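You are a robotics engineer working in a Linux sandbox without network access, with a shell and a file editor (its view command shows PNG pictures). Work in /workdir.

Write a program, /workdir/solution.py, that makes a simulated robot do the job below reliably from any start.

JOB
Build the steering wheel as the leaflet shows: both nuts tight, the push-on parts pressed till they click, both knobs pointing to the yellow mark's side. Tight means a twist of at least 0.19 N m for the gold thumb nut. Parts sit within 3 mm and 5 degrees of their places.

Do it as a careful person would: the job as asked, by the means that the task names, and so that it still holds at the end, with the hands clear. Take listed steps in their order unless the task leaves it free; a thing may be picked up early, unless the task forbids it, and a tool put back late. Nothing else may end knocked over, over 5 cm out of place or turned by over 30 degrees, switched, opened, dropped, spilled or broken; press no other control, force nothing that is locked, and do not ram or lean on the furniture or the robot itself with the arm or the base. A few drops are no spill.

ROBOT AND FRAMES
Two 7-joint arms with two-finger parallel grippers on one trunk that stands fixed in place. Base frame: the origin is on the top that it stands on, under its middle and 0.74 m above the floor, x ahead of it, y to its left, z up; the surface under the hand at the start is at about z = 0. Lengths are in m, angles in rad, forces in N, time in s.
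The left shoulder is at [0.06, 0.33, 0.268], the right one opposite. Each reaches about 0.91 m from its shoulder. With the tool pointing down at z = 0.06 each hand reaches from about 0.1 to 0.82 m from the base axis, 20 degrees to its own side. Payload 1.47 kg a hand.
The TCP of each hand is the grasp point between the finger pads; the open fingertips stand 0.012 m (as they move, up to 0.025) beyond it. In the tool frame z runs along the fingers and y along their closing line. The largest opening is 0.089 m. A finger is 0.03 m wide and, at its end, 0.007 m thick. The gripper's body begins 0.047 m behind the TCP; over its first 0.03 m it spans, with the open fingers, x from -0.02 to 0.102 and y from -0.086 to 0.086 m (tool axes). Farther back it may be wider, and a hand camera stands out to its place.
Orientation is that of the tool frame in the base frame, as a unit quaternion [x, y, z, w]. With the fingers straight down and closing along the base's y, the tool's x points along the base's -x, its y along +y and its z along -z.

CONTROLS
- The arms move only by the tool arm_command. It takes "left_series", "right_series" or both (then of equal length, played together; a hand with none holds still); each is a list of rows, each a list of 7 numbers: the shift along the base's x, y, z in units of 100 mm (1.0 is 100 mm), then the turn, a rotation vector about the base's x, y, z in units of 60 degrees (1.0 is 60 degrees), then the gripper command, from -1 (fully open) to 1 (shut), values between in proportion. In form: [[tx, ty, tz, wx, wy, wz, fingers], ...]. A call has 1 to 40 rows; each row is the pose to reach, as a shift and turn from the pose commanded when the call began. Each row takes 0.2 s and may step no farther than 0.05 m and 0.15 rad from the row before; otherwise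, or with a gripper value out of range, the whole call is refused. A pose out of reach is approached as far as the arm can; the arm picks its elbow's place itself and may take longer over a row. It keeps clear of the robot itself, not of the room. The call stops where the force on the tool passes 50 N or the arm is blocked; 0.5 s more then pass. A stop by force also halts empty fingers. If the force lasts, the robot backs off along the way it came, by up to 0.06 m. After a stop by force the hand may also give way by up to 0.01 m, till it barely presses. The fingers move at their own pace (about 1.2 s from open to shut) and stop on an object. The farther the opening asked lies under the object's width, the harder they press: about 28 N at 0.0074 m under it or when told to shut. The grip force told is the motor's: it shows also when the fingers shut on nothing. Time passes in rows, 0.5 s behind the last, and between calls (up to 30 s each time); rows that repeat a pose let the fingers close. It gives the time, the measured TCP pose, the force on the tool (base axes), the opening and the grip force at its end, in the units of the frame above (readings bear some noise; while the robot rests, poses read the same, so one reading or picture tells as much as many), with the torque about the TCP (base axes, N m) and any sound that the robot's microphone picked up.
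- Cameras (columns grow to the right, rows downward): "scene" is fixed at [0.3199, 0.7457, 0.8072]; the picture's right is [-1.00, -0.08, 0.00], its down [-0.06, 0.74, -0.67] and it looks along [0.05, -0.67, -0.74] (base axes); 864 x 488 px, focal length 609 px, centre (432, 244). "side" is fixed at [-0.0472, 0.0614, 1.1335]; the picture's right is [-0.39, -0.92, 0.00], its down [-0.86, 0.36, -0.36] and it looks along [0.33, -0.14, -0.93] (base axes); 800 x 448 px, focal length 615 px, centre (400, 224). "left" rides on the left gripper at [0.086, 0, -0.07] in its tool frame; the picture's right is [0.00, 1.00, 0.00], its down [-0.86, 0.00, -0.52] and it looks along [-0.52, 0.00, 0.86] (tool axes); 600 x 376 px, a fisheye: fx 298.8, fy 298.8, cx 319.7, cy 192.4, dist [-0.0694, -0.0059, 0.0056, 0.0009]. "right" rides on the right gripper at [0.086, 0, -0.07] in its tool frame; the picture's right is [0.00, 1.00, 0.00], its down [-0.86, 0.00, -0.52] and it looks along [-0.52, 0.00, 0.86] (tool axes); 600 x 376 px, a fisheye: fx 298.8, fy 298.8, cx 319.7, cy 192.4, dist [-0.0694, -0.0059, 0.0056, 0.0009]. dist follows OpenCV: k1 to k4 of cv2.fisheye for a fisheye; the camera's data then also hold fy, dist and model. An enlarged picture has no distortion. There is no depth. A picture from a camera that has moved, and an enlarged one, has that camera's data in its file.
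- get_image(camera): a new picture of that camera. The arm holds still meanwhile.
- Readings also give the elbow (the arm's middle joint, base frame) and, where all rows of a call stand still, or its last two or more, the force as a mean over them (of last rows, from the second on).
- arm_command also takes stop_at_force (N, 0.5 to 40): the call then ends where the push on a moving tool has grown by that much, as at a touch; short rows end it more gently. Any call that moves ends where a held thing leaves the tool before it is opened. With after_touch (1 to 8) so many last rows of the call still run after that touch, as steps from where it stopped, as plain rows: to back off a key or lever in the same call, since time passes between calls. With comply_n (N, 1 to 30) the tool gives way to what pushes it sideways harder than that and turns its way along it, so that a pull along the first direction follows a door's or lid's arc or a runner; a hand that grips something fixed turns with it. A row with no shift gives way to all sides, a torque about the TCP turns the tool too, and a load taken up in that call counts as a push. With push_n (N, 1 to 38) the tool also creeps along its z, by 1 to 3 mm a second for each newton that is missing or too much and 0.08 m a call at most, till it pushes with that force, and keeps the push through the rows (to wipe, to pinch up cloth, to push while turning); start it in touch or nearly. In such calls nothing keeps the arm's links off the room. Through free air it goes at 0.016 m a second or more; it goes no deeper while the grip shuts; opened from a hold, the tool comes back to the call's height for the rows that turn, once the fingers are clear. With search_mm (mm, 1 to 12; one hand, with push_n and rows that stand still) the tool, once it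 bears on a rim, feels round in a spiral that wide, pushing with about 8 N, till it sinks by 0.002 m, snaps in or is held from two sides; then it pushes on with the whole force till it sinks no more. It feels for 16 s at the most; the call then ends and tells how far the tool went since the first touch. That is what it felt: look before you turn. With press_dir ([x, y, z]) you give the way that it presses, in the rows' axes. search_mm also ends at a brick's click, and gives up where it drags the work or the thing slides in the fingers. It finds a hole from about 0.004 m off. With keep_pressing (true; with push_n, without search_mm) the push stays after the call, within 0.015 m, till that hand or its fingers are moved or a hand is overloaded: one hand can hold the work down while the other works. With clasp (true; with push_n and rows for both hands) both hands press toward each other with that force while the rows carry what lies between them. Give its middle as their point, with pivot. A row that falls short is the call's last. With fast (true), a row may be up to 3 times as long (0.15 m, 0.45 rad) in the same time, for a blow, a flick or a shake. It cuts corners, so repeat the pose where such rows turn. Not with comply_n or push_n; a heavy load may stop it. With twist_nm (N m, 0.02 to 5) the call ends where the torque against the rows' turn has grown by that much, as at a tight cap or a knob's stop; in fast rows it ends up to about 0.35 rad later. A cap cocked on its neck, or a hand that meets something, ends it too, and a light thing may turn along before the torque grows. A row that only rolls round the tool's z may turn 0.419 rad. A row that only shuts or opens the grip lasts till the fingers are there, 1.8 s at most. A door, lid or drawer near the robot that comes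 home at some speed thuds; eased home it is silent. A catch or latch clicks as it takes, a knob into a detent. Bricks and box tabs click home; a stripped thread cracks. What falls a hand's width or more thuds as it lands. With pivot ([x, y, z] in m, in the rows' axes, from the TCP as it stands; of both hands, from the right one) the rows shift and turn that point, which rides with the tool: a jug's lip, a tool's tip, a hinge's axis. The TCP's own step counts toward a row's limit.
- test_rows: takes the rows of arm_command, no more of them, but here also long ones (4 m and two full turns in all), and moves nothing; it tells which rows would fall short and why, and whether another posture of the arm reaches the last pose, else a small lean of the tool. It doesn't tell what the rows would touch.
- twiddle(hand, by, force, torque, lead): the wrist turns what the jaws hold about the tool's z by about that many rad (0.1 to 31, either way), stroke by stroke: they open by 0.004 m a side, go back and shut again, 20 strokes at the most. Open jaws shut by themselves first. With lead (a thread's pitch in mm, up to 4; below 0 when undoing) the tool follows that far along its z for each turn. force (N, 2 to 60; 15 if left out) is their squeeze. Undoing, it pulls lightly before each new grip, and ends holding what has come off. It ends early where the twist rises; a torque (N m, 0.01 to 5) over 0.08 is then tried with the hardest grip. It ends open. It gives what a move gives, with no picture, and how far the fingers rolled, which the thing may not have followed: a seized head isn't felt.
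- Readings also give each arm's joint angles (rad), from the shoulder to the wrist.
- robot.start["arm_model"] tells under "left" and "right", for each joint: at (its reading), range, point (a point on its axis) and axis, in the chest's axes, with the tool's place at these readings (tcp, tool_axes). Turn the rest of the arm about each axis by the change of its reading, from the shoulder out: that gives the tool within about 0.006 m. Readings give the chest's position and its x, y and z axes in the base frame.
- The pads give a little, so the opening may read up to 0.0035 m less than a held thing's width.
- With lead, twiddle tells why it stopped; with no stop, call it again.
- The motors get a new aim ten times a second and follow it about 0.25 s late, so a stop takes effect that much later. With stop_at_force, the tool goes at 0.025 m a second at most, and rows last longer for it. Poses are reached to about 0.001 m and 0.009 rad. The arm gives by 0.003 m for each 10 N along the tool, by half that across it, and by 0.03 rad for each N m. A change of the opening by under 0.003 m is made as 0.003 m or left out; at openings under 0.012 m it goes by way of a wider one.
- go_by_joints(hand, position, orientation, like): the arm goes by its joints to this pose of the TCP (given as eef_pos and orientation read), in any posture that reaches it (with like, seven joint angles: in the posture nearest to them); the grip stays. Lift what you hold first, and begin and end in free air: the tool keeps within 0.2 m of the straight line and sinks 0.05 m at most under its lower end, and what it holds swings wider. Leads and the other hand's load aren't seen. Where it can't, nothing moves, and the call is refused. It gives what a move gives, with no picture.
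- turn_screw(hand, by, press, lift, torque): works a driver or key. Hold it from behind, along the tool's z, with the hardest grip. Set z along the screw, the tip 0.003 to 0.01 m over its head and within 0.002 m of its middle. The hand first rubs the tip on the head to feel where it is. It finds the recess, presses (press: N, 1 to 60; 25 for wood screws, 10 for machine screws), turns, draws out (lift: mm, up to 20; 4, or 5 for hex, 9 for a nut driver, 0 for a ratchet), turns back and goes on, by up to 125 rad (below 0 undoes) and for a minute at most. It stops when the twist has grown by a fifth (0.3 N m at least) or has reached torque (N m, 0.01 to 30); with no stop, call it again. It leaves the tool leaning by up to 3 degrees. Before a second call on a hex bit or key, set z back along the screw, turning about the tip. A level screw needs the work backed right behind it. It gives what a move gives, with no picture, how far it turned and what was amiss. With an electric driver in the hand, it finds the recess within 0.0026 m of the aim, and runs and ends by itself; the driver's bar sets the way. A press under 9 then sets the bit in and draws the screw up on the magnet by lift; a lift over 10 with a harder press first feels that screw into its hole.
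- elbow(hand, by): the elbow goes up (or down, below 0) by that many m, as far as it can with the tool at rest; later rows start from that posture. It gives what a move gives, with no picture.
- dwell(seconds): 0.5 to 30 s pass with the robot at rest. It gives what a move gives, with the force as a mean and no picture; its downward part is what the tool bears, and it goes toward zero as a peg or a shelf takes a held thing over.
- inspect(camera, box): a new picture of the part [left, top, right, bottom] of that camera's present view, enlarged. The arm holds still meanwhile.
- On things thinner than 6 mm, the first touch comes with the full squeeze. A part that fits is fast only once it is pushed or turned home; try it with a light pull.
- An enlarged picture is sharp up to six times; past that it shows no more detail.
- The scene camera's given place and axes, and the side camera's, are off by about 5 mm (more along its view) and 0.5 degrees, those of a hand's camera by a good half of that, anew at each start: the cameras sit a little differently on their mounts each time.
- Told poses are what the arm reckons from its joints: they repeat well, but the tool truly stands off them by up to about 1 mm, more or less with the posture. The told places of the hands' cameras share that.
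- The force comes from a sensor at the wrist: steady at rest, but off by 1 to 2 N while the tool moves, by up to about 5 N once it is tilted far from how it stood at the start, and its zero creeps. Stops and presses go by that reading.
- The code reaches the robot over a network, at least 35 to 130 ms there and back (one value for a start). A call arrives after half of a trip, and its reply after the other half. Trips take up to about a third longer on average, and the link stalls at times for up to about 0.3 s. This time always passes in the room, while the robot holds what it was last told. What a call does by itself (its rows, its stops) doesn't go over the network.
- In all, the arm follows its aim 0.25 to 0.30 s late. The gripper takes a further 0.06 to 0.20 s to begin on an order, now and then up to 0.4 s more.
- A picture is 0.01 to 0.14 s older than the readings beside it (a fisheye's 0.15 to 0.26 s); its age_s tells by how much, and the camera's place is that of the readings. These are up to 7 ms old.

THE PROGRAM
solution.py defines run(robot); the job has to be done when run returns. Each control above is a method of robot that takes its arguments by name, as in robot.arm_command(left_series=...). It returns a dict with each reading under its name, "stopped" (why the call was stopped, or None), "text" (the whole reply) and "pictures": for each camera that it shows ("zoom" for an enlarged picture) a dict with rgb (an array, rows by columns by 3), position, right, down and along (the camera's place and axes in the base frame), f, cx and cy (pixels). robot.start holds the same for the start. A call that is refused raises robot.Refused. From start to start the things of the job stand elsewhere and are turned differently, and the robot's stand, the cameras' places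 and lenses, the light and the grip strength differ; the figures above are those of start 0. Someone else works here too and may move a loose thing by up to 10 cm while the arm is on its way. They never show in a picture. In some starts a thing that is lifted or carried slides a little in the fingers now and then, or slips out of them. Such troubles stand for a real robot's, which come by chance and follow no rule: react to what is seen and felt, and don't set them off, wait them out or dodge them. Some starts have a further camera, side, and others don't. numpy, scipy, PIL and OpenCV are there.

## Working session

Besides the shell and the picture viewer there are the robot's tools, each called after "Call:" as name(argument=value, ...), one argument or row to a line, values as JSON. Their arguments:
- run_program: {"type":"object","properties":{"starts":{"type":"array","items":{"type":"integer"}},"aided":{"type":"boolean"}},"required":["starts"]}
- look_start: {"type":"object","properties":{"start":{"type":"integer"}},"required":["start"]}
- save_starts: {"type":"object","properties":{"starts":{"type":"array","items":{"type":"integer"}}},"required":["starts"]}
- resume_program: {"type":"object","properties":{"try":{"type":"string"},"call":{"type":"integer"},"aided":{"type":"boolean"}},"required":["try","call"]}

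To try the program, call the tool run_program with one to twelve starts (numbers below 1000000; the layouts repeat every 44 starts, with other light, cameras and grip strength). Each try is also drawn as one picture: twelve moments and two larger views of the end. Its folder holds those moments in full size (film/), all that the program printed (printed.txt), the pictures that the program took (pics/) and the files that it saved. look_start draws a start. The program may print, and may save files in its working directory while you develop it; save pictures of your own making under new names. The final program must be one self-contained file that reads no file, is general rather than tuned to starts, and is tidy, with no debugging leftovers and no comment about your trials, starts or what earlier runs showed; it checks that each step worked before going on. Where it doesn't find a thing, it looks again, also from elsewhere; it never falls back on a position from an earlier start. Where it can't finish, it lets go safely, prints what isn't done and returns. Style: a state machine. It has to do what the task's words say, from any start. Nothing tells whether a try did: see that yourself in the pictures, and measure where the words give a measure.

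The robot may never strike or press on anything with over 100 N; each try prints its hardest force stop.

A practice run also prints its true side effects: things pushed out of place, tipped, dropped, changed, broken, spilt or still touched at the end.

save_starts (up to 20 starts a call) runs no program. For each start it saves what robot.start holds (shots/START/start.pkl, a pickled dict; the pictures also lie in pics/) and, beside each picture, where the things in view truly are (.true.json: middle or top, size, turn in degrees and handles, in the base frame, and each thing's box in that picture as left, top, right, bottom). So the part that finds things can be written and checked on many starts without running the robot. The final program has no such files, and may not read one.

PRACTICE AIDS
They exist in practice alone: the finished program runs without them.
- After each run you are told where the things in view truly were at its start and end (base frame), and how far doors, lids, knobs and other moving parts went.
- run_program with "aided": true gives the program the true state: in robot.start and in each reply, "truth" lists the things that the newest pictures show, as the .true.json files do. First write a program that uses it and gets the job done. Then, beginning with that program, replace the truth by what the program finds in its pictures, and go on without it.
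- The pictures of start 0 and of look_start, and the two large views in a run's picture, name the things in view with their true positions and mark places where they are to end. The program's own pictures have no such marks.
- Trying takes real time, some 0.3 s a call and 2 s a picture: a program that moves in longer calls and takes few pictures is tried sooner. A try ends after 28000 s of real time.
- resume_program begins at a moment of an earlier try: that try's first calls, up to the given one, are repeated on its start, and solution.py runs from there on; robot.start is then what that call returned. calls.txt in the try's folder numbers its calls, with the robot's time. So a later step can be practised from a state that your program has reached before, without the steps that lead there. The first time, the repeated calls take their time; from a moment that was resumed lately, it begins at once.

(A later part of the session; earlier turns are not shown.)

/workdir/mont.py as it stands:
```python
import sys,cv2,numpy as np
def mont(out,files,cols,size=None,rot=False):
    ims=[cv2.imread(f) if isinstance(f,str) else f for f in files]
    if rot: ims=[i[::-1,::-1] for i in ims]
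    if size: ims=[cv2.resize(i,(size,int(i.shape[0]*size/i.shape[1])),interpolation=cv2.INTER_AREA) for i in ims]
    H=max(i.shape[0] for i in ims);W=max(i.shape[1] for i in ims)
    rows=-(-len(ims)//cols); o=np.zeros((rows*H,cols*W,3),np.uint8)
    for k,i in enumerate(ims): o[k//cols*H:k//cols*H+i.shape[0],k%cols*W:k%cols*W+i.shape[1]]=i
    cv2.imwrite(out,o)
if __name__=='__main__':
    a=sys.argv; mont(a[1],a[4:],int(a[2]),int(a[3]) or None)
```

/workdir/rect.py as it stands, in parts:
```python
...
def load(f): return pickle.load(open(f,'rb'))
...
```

```bash
cd /workdir && grep -n 'push8 t=81.6' runs/021_start24/log.txt | cut -c200-; R=runs/021_start33; S=runs/021_start24; python mont.py v/g.png 4 480 $R/boa29a.png $R/dis94a.png $R/gri133a.png $R/fac173a.png $S/nut105a.png $S/pur268a.png $S/yel73a.png $S/pur268d.png; sed -n '/^def assemble/,/^def run/p' $R/solution.py
```

```text
2, 0.0013, -0.0061] stopped in row 2 (right hand): it sank and bears again, or is held from two sides; the commanded pose is now the measured one
def assemble(b,h,name,kind,tgt=None,near=None):
    loc,z,op,rel,t0,zb=SP[kind]; tgt=tgt or t0; zz=z+(21.5 if op>0.06 else 24.4); b.p('=====',name)
    for k in range(3):
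        t=b.things[name][0] if k==0 else find(b,name,near)
        if k==0 and near is not None: t=min(b.things[name],key=lambda t:np.linalg.norm(np.array(t['centre'][:2])-near))
        for j in range(2):
            c=t['centre']; y=t['yaw']
            if t['tilt']>5: return False
            P=L(c,y,*loc,0); W1=W(*tgt,0); opts=[]
            for f in(0,180):
                for y1 in(range(0,360,30) if kind in('nut','cap') else [y+rel+f]):
                    r0=(y1-azi(h,P))%360; r1=(-90+rel+f-azi(h,W1))%360
                    if 25<r0<335 and 25<r1<335: opts.append((abs(r1-r0)+abs(r1-180)*(2 if kind=='nut' else .1),y1,-90+rel+f))
            _,y1,y2=min(opts); b.grip(h,op,quiet=True)
            gj(b,h,P+[0,0,0.17],down(np.radians(y1))); b.move(h,P+[0,0,0.1],quiet=True); b.zat(h,P,150,'_'); b.move(h,n=1,quiet=True)
            t2=find(b,name,P)
            if np.linalg.norm(np.array(t2['centre'])-c)<0.002: break
            t=t2
        b.move(h,P+[0,0,(zz+12)*1e-3],quiet=True); b.touch(h,0.012,step=0.004); b.grip(h,0)
        via=W1+(P-W1)/np.linalg.norm(P-W1)*min(0.2,np.linalg.norm(P-W1))
        ok=not b.rel(h,[0,0,0.03],step=0.015,quiet=True)['stopped'] and b.last[h+'_finger_gap']>0.008
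        if np.linalg.norm(P-W1)>0.25 and kind not in('board','face'): ok=ok and carry(b,h,via+[0,0,b.cmd[h][0][2]],y2)
        ok=ok and not b.move(h,b.cmd[h][0]*[1,1,0]+[0,0,(zz+95)*1e-3],step=0.03,quiet=True)['stopped'] and carry(b,h,W1+[0,0,(zz+95)*1e-3],y2)
        if ok: break
        b.move(h,b.pos(h)*[1,1,0]+[0,0,.2]); b.pic('scene','_'); b.move(h,n=1,quiet=True); b.truth(name)
    else: return False
    b.move(h,W(*tgt,zz+zb),step=0.02); n=name[:3]+str(int(b.last['clock'])); half=188 if kind in('board','face','grip') else 110
    def tr(): t=find(b,name,W1); b.p('   truth',t['centre'],t['yaw'],t['tilt'],t['foot_top_z'])
    b.see(h,b.pos(h)-[0,0,.03],half,n+'a'); tr(); b.touch(h,0.016); tr(); b.push(h,5 if kind in('board','face','nut') else 8,n=2,search_mm=3); tr()
    if kind=='nut':
        b.see(h,b.pos(h)-[0,0,.03],half,n+'b')
        for k in range(3):
            b.last=b.r.twiddle(hand=h,by=31,force=15,torque=0.25,lead=1.0); b.say(h,'twiddle'); b.sync(h); b.g[h]=1-2*b.last[h+'_finger_gap']/0.0888; b.see(h,b.pos(h)-[0,0,.03],half,n+'c%d'%k); tr()
            if b.last[h+'_eef_pos'][2]<(68.9+zz)*1e-3: break
    elif kind not in('board','face'):
        for f in(15,22,30,38):
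            r=b.push(h,f,n=3); tr()
            if 'heard' in r['text']: break
        b.see(h,b.pos(h)-[0,0,.03],half,n+'b')
    b.grip(h,min(op,b.last[h+'_finger_gap']+0.009)); b.rel(h,[0,0,0.06]); b.sync(h); b.see(h,W1+[0,0,.07],150,n+'d'); tr(); b.move(h,b.pos(h)*[1,1,0]+[0,0,.2],quiet=True)
    return True
def park(b,h):
    s=1 if h=='left' else -1; gj(b,h,[0.32,0.33*s,0.36],down(np.radians(-60*s)),tag='park')
def run(robot):
```

View /workdir/v/g.png

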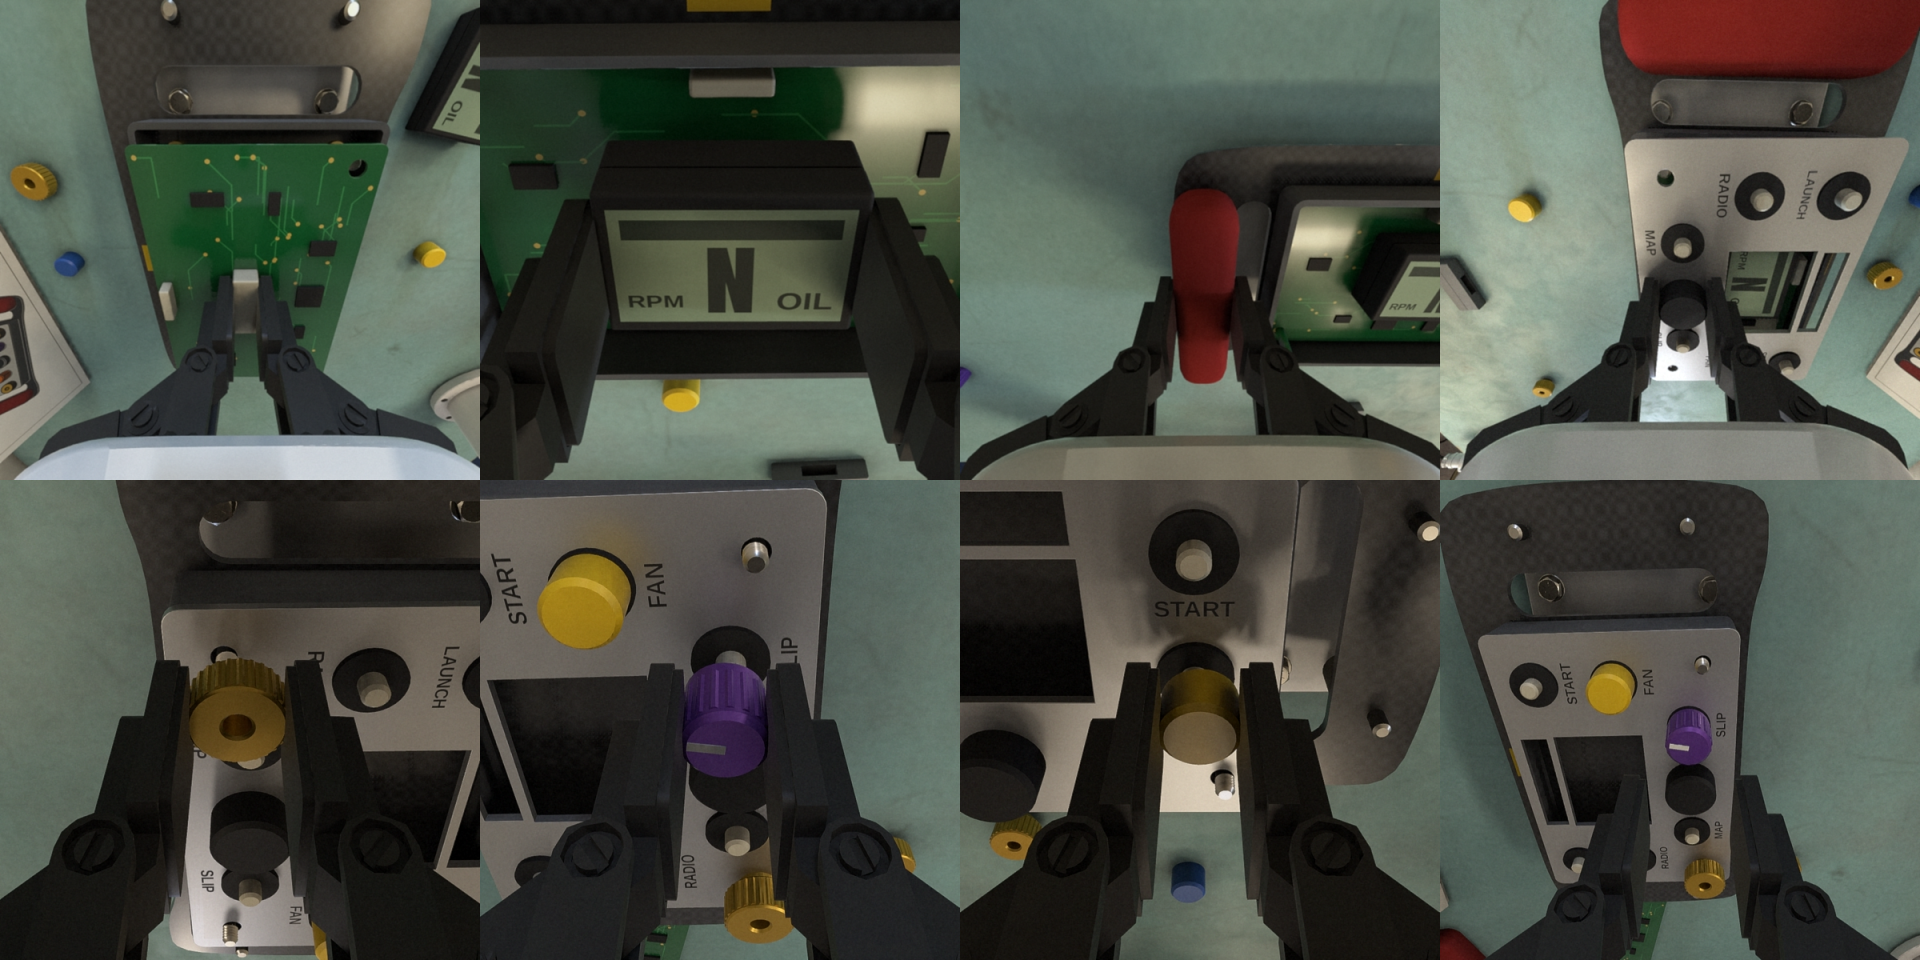

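```bash
cd /workdir && cut -c1-400 runs/021_start26/log.txt | grep -vE '^   (dt|elbow)' | sed -n '/===== orange/,$p' | grep -E '=====|push|touch|truth' | sed 's/\[ */[/g; s/  */ /g; s/stopped in row.*//; s/M \[[^]]*\]//; s/q7 [-0-9.]*//' | cut -c1-220; cat runs/021_start26/printed.txt | tail -5; cat shots/26/pics/*scene.true.json | python -c "
import json,sys
d=json.load(sys.stdin)
print(type(d)); 
for t in (d if isinstance(d,list) else d['things']): print({k:v for k,v in t.items() if k!='box'})" | cut -c1-260
```

```text
===== orange
touch t=214.3 r [0.3079, -0.2489, 0.0309] [0.1 0. 106.8] e [-0.1 0.1 0.5] F [0.0, 0.1, 0.0]  gap 0.04 0.1 
 truth orange knob [0.267, -0.198, 0.009] 107.0 0 [0.0, 0.018]
touch t=225.5 r [0.2663, -0.1982, 0.03] [0.1 0. 106.8] e [-0.7 -0.2 -0.4] F [-0.1, 0.0, -0.1]  gap 0.04 0.0 
 truth [0.334, -0.119, 0.096] -12.0 0 [0.087, 0.105]
touch t=237.0 r [0.334, -0.1192, 0.114] [0. -0.1 -12.4] e [-0.1 -0.3 12.8] F [-0.2, -0.1, 0.4]  gap 0.02 28.2  
 truth [0.334, -0.119, 0.093] -12.0 0 [0.084, 0.102]
push8 t=251.6 r [0.3327, -0.1178, 0.114] [-0.5 0. -11.4] e [-1.3 1.4 0. ] F [-0.1, 0.1, 0.2]  gap 0.02 27.5  right hand out of reach, approached as far as the arm can: row 2 (row 2: the arm would meet the robot's body; s
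 truth [0.333, -0.118, 0.093] -11.0 1 [0.084, 0.102]
push15 t=252.8 r [0.3328, -0.1177, 0.114] [-0.6 -0.1 -11.3] e [0.1 0.1 0. ] F [-5.1, -1.9, 16.2]  gap 0.02 27.7  stops so far: 1
 truth [0.333, -0.117, 0.093] -11.0 1 [0.084, 0.102]
push22 t=254.0 r [0.3329, -0.1175, 0.1138] [-0.6 -0.2 -11.4] e [0.1 0.2 -0.2] F [-6.8, -2.7, 22.7]  gap 0.02 27.8  stops so far: 1
 truth [0.333, -0.117, 0.093] -11.0 1 [0.084, 0.102]
push30 t=255.1 r [0.3331, -0.1174, 0.1137] [-0.6 -0.2 -11.4] e [0.2 0.1 -0.1] F [-8.8, -4.0, 30.1]  gap 0.02 27.6  stops so far: 1
 truth [0.333, -0.117, 0.093] -12.0 2 [0.083, 0.102]
push38 t=256.3 r [0.3332, -0.1173, 0.1136] [-0.6 -0.2 -11.4] e [0.1 0.1 -0.1] F [-10.2, -3.3, 38.6]  gap 0.02 27.6  stops so far: 1
 truth [0.333, -0.117, 0.093] -12.0 2 [0.083, 0.102]
 truth [0.257, -0.173, 0.009] -109.0 180 [0.0, 0.018]
===== green button
touch t=270.4 r [0.4151, -0.5034, 0.0284] [0.3 0.1 120.1] e [0.1 -0.4 0. ] F [0.2, 0.0, -0.1]  gap 0.0397 0.2  stops so far: 1
 truth [0.414, -0.128, 0.088] -95.0 0 [0.082, 0.095]
touch t=281.7 r [0.4148, -0.1281, 0.1056] [-0.2 -0.2 179.9] e [-0.5 -0.1 11.2] F [0.3, -0.1, 0.8]  gap 0.0188 28.2  stops so far: 1 
 truth [0.415, -0.128, 0.084] -95.0 0 [0.077, 0.09]
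push8 t=293.0 r [0.4113, -0.13, 0.1009] [1.6 0.5 -180. ] e [-3.5 -1.9 -4.7] F [0.7, 0.5, 1.2]  gap 0.0188 28.4  the right tool went since the first touch: [-0.0041, -0.0019, -0.0045] stops so far: 1 
 truth [0.411, -0.13, 0.079] -96.0 4 [0.072, 0.086]
push15 t=294.2 r [0.4121, -0.1294, 0.1002] [1.6 0.5 -179.9] e [0.8 0.6 -0.7] F [-6.4, -3.1, 16.5]  gap 0.0188 28.5  stops so far: 1
 truth [0.412, -0.129, 0.079] -97.0 1 [0.072, 0.085]
push22 t=295.3 r [0.4121, -0.1294, 0.0987] [1.8 0.5 -179.8] e [0. 0. -1.5] F [-8.2, -3.1, 20.7]  gap 0.0188 27.3  heard: snap stops so far: 1
 truth [0.412, -0.129, 0.078] -98.0 1 [0.071, 0.084]
 truth [0.412, -0.129, 0.078] -98.0 0 [0.071, 0.084]
===== grip
touch t=311.1 l [0.408, 0.1379, 0.0278] [0.1 0. -87.7] e [0. -0.1 -0.6] F [0.4, 0.1, -0.2]  gap 0.0447 0.1  stops so far: 1
 truth [0.379, 0.048, 0.07] -90.0 0 [0.06, 0.08]
touch t=321.3 l [0.3795, 0.0472, 0.0821] [0.2 0.4 -179.9] e [0.2 -0.3 9.7] F [-0.3, 0.5, 0.7]  gap 0.0287 27.7  stops so far: 1 
 truth [0.379, 0.048, 0.064] -90.0 0 [0.054, 0.074]
push8 t=331.6 l [0.379, 0.039, 0.0823] [-0.4 0.2 177.8] e [-0.5 -8.2 0.2] F [2.8, -0.1, 5.5]  gap 0.0287 27.8  the left tool went since the first touch: [-0.0009, -0.0079, -0.0002] stops so far: 1
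 truth [0.379, 0.039, 0.064] -92.0 0 [0.054, 0.074]
push15 t=332.8 l [0.379, 0.039, 0.0821] [-0.5 0. 177.6] e [0. 0. -0.2] F [-0.9, 4.3, 14.6]  gap 0.0287 27.7  stops so far: 1
 truth [0.379, 0.039, 0.064] -92.0 0 [0.054, 0.074]
push22 t=334.0 l [0.379, 0.039, 0.082] [-0.7 0. 177.6] e [0. 0. -0.1] F [-3.8, 6.5, 22.8]  gap 0.0287 28.2  stops so far: 1
 truth [0.379, 0.039, 0.064] -92.0 0 [0.054, 0.074]
push30 t=335.2 l [0.379, 0.0389, 0.0819] [-0.9 0. 177.6] e [0. -0.1 -0.1] F [-7.4, 8.9, 30.4]  gap 0.0287 27.9  stops so far: 1
 truth [0.379, 0.039, 0.064] -92.0 0 [0.054, 0.074]
push38 t=336.3 l [0.3791, 0.0389, 0.0815] [-0.9 0.2 177.5] e [0.1 0. -0.4] F [-10.4, 12.4, 39.6]  gap 0.0287 28.1  stops so far: 1
 truth [0.379, 0.039, 0.064] -92.0 1 [0.054, 0.074]
 truth [0.379, 0.037, 0.061] -92.0 25 [0.046, 0.076]
<class 'dict'>
{'name': 'green circuit board', 'centre': [0.17, 0.089, 0.006], 'size': [0.15, 0.1, 0.012], 'yaw': -6.0, 'tilt': 0, 'foot_top_z': [0.0, 0.012]}
{'name': 'aluminium face plate', 'centre': [0.453, -0.34, 0.008], 'size': [0.162, 0.112, 0.016], 'yaw': -87.0, 'tilt': 0, 'foot_top_z': [0.0, 0.016]}
{'name': 'dash display', 'centre': [0.138, -0.079, 0.01], 'size': [0.058, 0.042, 0.02], 'yaw': -154.0, 'tilt': 0, 'foot_top_z': [0.0, 0.02]}
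{'name': 'shift light bar', 'centre': [0.333, 0.196, 0.006], 'size': [0.056, 0.011, 0.02], 'yaw': 79.0, 'tilt': 90, 'foot_top_z': [0.0, 0.011]}
{'name': 'gold thumb nut', 'centre': [0.231, -0.246, 0.008], 'size': [0.023, 0.022, 0.015], 'yaw': 13.0, 'tilt': 0, 'foot_top_z': [0.0, 0.015]}
{'name': 'gold thumb nut', 'centre': [0.249, -0.09, 0.008], 'size': [0.023, 0.022, 0.015], 'yaw': 170.0, 'tilt': 0, 'foot_top_z': [0.0, 0.015]}
{'name': 'orange knob', 'centre': [0.308, -0.249, 0.009], 'size': [0.02, 0.02, 0.018], 'yaw': 107.0, 'tilt': 0, 'foot_top_z': [0.0, 0.018]}
{'name': 'purple knob', 'centre': [0.48, -0.048, 0.009], 'size': [0.02, 0.02, 0.018], 'yaw': 75.0, 'tilt': 0, 'foot_top_z': [0.0, 0.018]}
{'name': 'red button cap', 'centre': [0.412, -0.562, 0.007], 'size': [0.019, 0.019, 0.013], 'yaw': 142.0, 'tilt': 0, 'foot_top_z': [0.0, 0.013]}
{'name': 'yellow button cap', 'centre': [0.151, -0.175, 0.007], 'size': [0.019, 0.019, 0.013], 'yaw': -147.0, 'tilt': 0, 'foot_top_z': [0.0, 0.013]}
{'name': 'green button cap', 'centre': [0.415, -0.503, 0.007], 'size': [0.019, 0.019, 0.013], 'yaw': -155.0, 'tilt': 0, 'foot_top_z': [0.0, 0.013]}
{'name': 'blue button cap', 'centre': [0.314, -0.475, 0.007], 'size': [0.019, 0.019, 0.013], 'yaw': 71.0, 'tilt': 0, 'foot_top_z': [0.0, 0.013]}
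{'name': 'red hand grip', 'centre': [0.408, 0.138, 0.01], 'size': [0.029, 0.116, 0.02], 'yaw': 2.0, 'tilt': 0, 'foot_top_z': [0.0, 0.02]}
{'name': 'red hand grip', 'centre': [0.623, -0.435, 0.01], 'size': [0.029, 0.116, 0.02], 'yaw': -65.0, 'tilt': 0, 'foot_top_z': [0.0, 0.02]}
{'name': 'carbon wheel plate', 'centre': [0.381, -0.07, 0.044], 'size': [0.266, 0.139, 0.063], 'yaw': -90.0, 'tilt': 0, 'foot_top_z': [0.012, 0.075]}
{'name': 'leaflet', 'centre': [0.649, -0.128, 0.133], 'size': [0.42, 0.193, 0.265], 'yaw': -88.0, 'tilt': 0, 'foot_top_z': [0.0, 0.265]}
```

```bash
cd /workdir && python mont.py v/g.png 4 500 $(for s in 0 3 7 9 10 19 21 23 25 28 31 32; do echo runs/019_start$s/s0left.png runs/019_start$s/s1right.png; done); cat mont.py; cat ba.py rect.py; grep -E 'left the tool|thud' runs/021_start33/log.txt | cut -c1-260
```

```text
import sys,cv2,numpy as np
def mont(out,files,cols,size=None,rot=False):
    ims=[cv2.imread(f) if isinstance(f,str) else f for f in files]
    if rot: ims=[i[::-1,::-1] for i in ims]
    if size: ims=[cv2.resize(i,(size,int(i.shape[0]*size/i.shape[1])),interpolation=cv2.INTER_AREA) for i in ims]
    H=max(i.shape[0] for i in ims);W=max(i.shape[1] for i in ims)
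    rows=-(-len(ims)//cols); o=np.zeros((rows*H,cols*W,3),np.uint8)
    for k,i in enumerate(ims): o[k//cols*H:k//cols*H+i.shape[0],k%cols*W:k%cols*W+i.shape[1]]=i
    cv2.imwrite(out,o)
if __name__=='__main__':
    a=sys.argv; mont(a[1],a[4:],int(a[2]),int(a[3]) or None)
from rect import *
from scipy.optimize import least_squares
from scipy.ndimage import gaussian_filter1d
def T(R=np.eye(3),p=(0,0,0)):
    M=np.eye(4); M[:3,:3]=R; M[:3,3]=p; return M
def ap(M,P): return P@M[:3,:3].T+M[:3,3]
def tw(x): return T(Rot.from_rotvec(x[3:]).as_matrix(),x[:3])
def lathe(x,y,prof,n=32):
    a=np.arange(n)*2*np.pi/n
    return np.vstack([np.c_[x+r*np.cos(a),y+r*np.sin(a),np.full(n,z)] for r,z in prof])*1e-3
def cyl(x,y,r,z0,z1,c=0): return lathe(x,y,[(r,z0),(r,z1-c),(r-c,z1)] if c else [(r,z0),(r,z1)])
def box(x,y,a,b,z0,z1,r=0):
    t=np.linspace(0,np.pi/2,5 if r else 1); q=np.c_[a/2-r+r*np.cos(t),b/2-r+r*np.sin(t)]
    q=np.vstack([q*s for s in((1,1),(-1,1),(-1,-1),(1,-1))])+[x,y]
    return np.vstack([np.c_[q,np.full(len(q),z)] for z in(z0,z1)])*1e-3
def camT(p):
    u,_,v=np.linalg.svd(np.c_[p['right'],p['down'],p['along']]); return T(u@v,p['position'])
OFF=0.5
def proj(p,C,X):
    c=(X-C[:3,3])@C[:3,:3]; return c[:,:2]/c[:,2:]*p['f']+[p['cx']-OFF,p['cy']-OFF]
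def feat(p,k):
    F=p.setdefault('F',{})
    if k not in F:
        im=cv2.GaussianBlur(p['rgb'].astype(np.float32),(0,0),0.8)/p.get('wb',np.array([1.08,1,0.92],np.float32)); l=im.mean(2)
        w=dict(grey=(1,-1,0),green=(-.5,1,-.5),ungreen=(.5,-1,.5),gold=(.7,.3,-1),red=(1,-.7,-.3)).get(k)
        F[k]=l/l.mean() if k in('bright','any') else -l/l.mean() if k=='dark' else (im@np.array(w,np.float32))/(l+20)*2
    return F[k]
def samples(p,C,solids,step=4):
    hs=[]
    for V,k in solids:
        uv=proj(p,C,V); idx=cv2.convexHull(uv.astype(np.float32),returnPoints=False)[:,0]; hs.append((uv,idx))
    out=[]
    for i,((V,k),(uv,idx)) in enumerate(zip(solids,hs)):
        if k is None: continue
        a,b=idx,np.roll(idx,-1); d=uv[b]-uv[a]; L=np.linalg.norm(d,axis=1); cum=np.r_[0,np.cumsum(L)]
        s=np.arange(step/2,cum[-1],step); e=np.searchsorted(cum,s)-1; t=(s-cum[e])/L[e]
        n=np.c_[d[e,1],-d[e,0]]/L[e,None]; q=proj(p,C,V[a[e]]+t[:,None]*(V[b[e]]-V[a[e]]))
        ok=(q>6).all(1)&(q<np.array(p['rgb'].shape[1::-1])-6).all(1)
        for j in range(i+1,len(solids)):
            u2,i2=hs[j]; A=u2[i2]; D=np.roll(A,-1,0)-A; N=np.c_[D[:,1],-D[:,0]]/np.linalg.norm(D,axis=1)[:,None]
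            ok&=(q@N.T-(A*N).sum(1)).max(1)>2.5
        out.append((i,a[e][ok],b[e][ok],t[ok],q[ok],n[ok]))
    return out
def search(p,k,q,n,reach):
    s=np.arange(-reach-4,reach+4.1,0.5); t=np.c_[-n[:,1],n[:,0]]; F=feat(p,k)
    if 'im' not in p: p['im']=cv2.GaussianBlur(p['rgb'].astype(np.float32),(0,0),0.8)
    pr=0; col=0
    for o in(-1.5,0,1.5):
        m=(q[:,None]+o*t[:,None]+s[None,:,None]*n[:,None]).astype(np.float32)
        pr=pr+cv2.remap(F,m[...,0],m[...,1],cv2.INTER_CUBIC,borderMode=cv2.BORDER_REPLICATE)/3
        col=col+cv2.remap(p['im'],m[...,0],m[...,1],cv2.INTER_CUBIC,borderMode=cv2.BORDER_REPLICATE)/3
    g=pr[:,:-4]-pr[:,4:]; s=s[2:-2]; G=np.linalg.norm(col[:,:-4]-col[:,4:],axis=2)
    if k=='any': g=abs(g)
    j=(g[:,1:-1]*np.exp(-0.5*(s[1:-1]/reach)**2)*(abs(s[1:-1])<=reach)*((g[:,1:-1]>=g[:,2:])&(g[:,1:-1]>=g[:,:-2]))).argmax(1)+1; r=np.arange(len(q))
    st=g[r,j]; j=np.clip(j,4,len(s)-5)
    j2=j+np.stack([G[r,j+o] for o in range(-3,4)],1).argmax(1)-3
    a,b,c=G[r,j2-1],G[r,j2],G[r,j2+1]; ok=(b>=a)&(b>=c)
    return np.where(ok,s[j2]+0.5*np.clip(0.5*(a-c)/np.minimum(a-2*b+c,-1e-9),-1,1),s[j]),st*np.where(ok,1,0.5)
def draw(p,C,solids,name=None):
    im=cv2.resize((255*(p['rgb'][...,::-1]/255)**.65).astype(np.uint8),None,fx=1.5,fy=1.5,interpolation=cv2.INTER_CUBIC)
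    for i,a,b,t,q,n in samples(p,C,solids):
        if not len(q): continue
        o,st=search(p,solids[i][1],q,n,3)
        for x,oo,ss in zip(q,o,st): cv2.circle(im,tuple(int(v) for v in ((x+.5)*1.5-.5)*16),8,(0,255,0) if abs(oo)<0.7 and ss>0.04 else (0,0,255),-1,cv2.LINE_AA,4)
    return im
def bundle(pics,model,par,fixed,pose,yawsig=50,reaches=(14,8,5,3,2,2),delta=None,viewsig=(0.0004,0.001),posefree=(0,1,2,3,4,5),zsig=0.0003):
    names=[k for k in par if k not in fixed]; nv=len(pics); C0=[camT(p) for p in pics]
    x=np.r_[[par[k] for k in names],np.zeros(6),np.zeros(6) if delta is None else delta*1e3,np.zeros(6*nv)]; m=len(names); x0=x.copy()
    def un(x):
        P=dict(par); P.update(zip(names,x[:m])); M=pose@tw(x[m:m+6]*1e-3); D=tw(x[m+6:m+12]*1e-3)
        return P,M,[np.linalg.inv(M)@C0[v]@D@tw(x[m+12+6*v:m+18+6*v]*1e-3) for v in range(nv)]
    for it,reach in enumerate(reaches):
        P,M,Cs=un(x); S=model(P); obs=[]; off=np.r_[0,np.cumsum([len(s[0]) for s in S])]
        for p,C in zip(pics,Cs):
            o=[]
            for i,a,b,t,q,n in samples(p,C,S):
                if not len(q): continue
                d,st=search(p,S[i][1],q,n,reach); ok=st>0.04
                o.append(np.c_[a+off[i],b+off[i],t,q+d[:,None]*n,n,np.minimum(st/0.15,1)][ok])
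            obs.append(np.vstack(o))
        def res(x):
            P,M,Cs=un(x); V=np.vstack([s[0] for s in model(P)]); r=[]
            for p,C,o in zip(pics,Cs,obs):
                X=V[o[:,0].astype(int)]*(1-o[:,2:3])+V[o[:,1].astype(int)]*o[:,2:3]
                e=((proj(p,C,X)-o[:,3:5])*o[:,5:7]).sum(1); sc=reach/5
                r.append(np.sign(e)*np.sqrt(np.log1p((e/sc)**2))*sc*o[:,7])
            sig=np.r_[np.full(m,0.05 if it==0 else 0.5 if it==1 else 1.5),20,20,zsig*1e3,.1,.1,yawsig,[5]*3+[8]*3 if delta is None else [.01]*6,([viewsig[0]*1e3]*3+[viewsig[1]*1e3]*3)*nv]
            return np.r_[np.concatenate(r),(x-x0)/sig]
        sol=least_squares(res,x,max_nfev=12); x=sol.x
    P,M,Cs=un(x); sd=np.sqrt(np.diag(np.linalg.inv(sol.jac.T@sol.jac)))
    print('rms',np.sqrt(np.mean(sol.fun**2)),len(sol.fun))
    print(', '.join(f'{k}={P[k]:.2f}({s:.2f})' for k,s in zip(names,sd)))
    print('pose',np.round(M[:3,3]*1e3,2),np.round(Rot.from_matrix(M[:3,:3]).as_rotvec(degrees=True),2),'delta',np.round(x[m+6:m+12],2))
    print('view rms',np.round(x[m+12:].reshape(-1,6).std(0),2))
    return P,M,Cs,x[m+6:m+12]*1e-3
from base import *
from mont import mont
def load(f): return pickle.load(open(f,'rb'))
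def rect(p,c,yaw,z,hw,hh,res=0.0003,grid=0.01,gamma=0.65):
    xs=np.arange(-hw,hw,res); ys=np.arange(hh,-hh,-res)
    x,y=np.meshgrid(xs,ys); L=np.stack([x,y,0*x+z],-1).reshape(-1,3)@Rz(yaw).T+[c[0],c[1],0]
    uv=project(p,L).reshape(*x.shape,2).astype(np.float32)-0.5
    im=cv2.remap(p['rgb'][...,::-1],uv[...,0],uv[...,1],cv2.INTER_CUBIC)
    im=(255*(im/255)**gamma).astype(np.uint8)
    if grid:
        for gx in np.arange(-int(hw/grid),int(hw/grid)+1):
            for gy in np.arange(-int(hh/grid),int(hh/grid)+1):
                cv2.circle(im,(int(round((gx*grid+hw)/res)),int(round((hh-gy*grid)/res))),1,(0,0,255) if gx%5 and gy%5 else (255,0,0),-1)
    return im
move t=61.7 l [0.25, -0.0163, 0.1289] [  0.1  -0.1 -11.1] e [ 0.   0.7 -0.1] F [-0.1, -0.3, 0.2] M [0.05, -0.02, 0.0] gap 0.0081 1.4 q7 -2.271 stopped in row 3 (left hand): the held thing left the tool; the commanded pose is now the measured one
move t=74.7 l [0.2541, -0.0198, 0.1293] [ -0.1  -0.3 -11.1] e [0.1 0.2 0.3] F [0.5, -0.3, 0.2] M [0.03, 0.06, 0.0] gap 0.0437 1.0 q7 -2.267 stopped in row 3 (left hand): the held thing left the tool; the commanded pose is now the measured one
```

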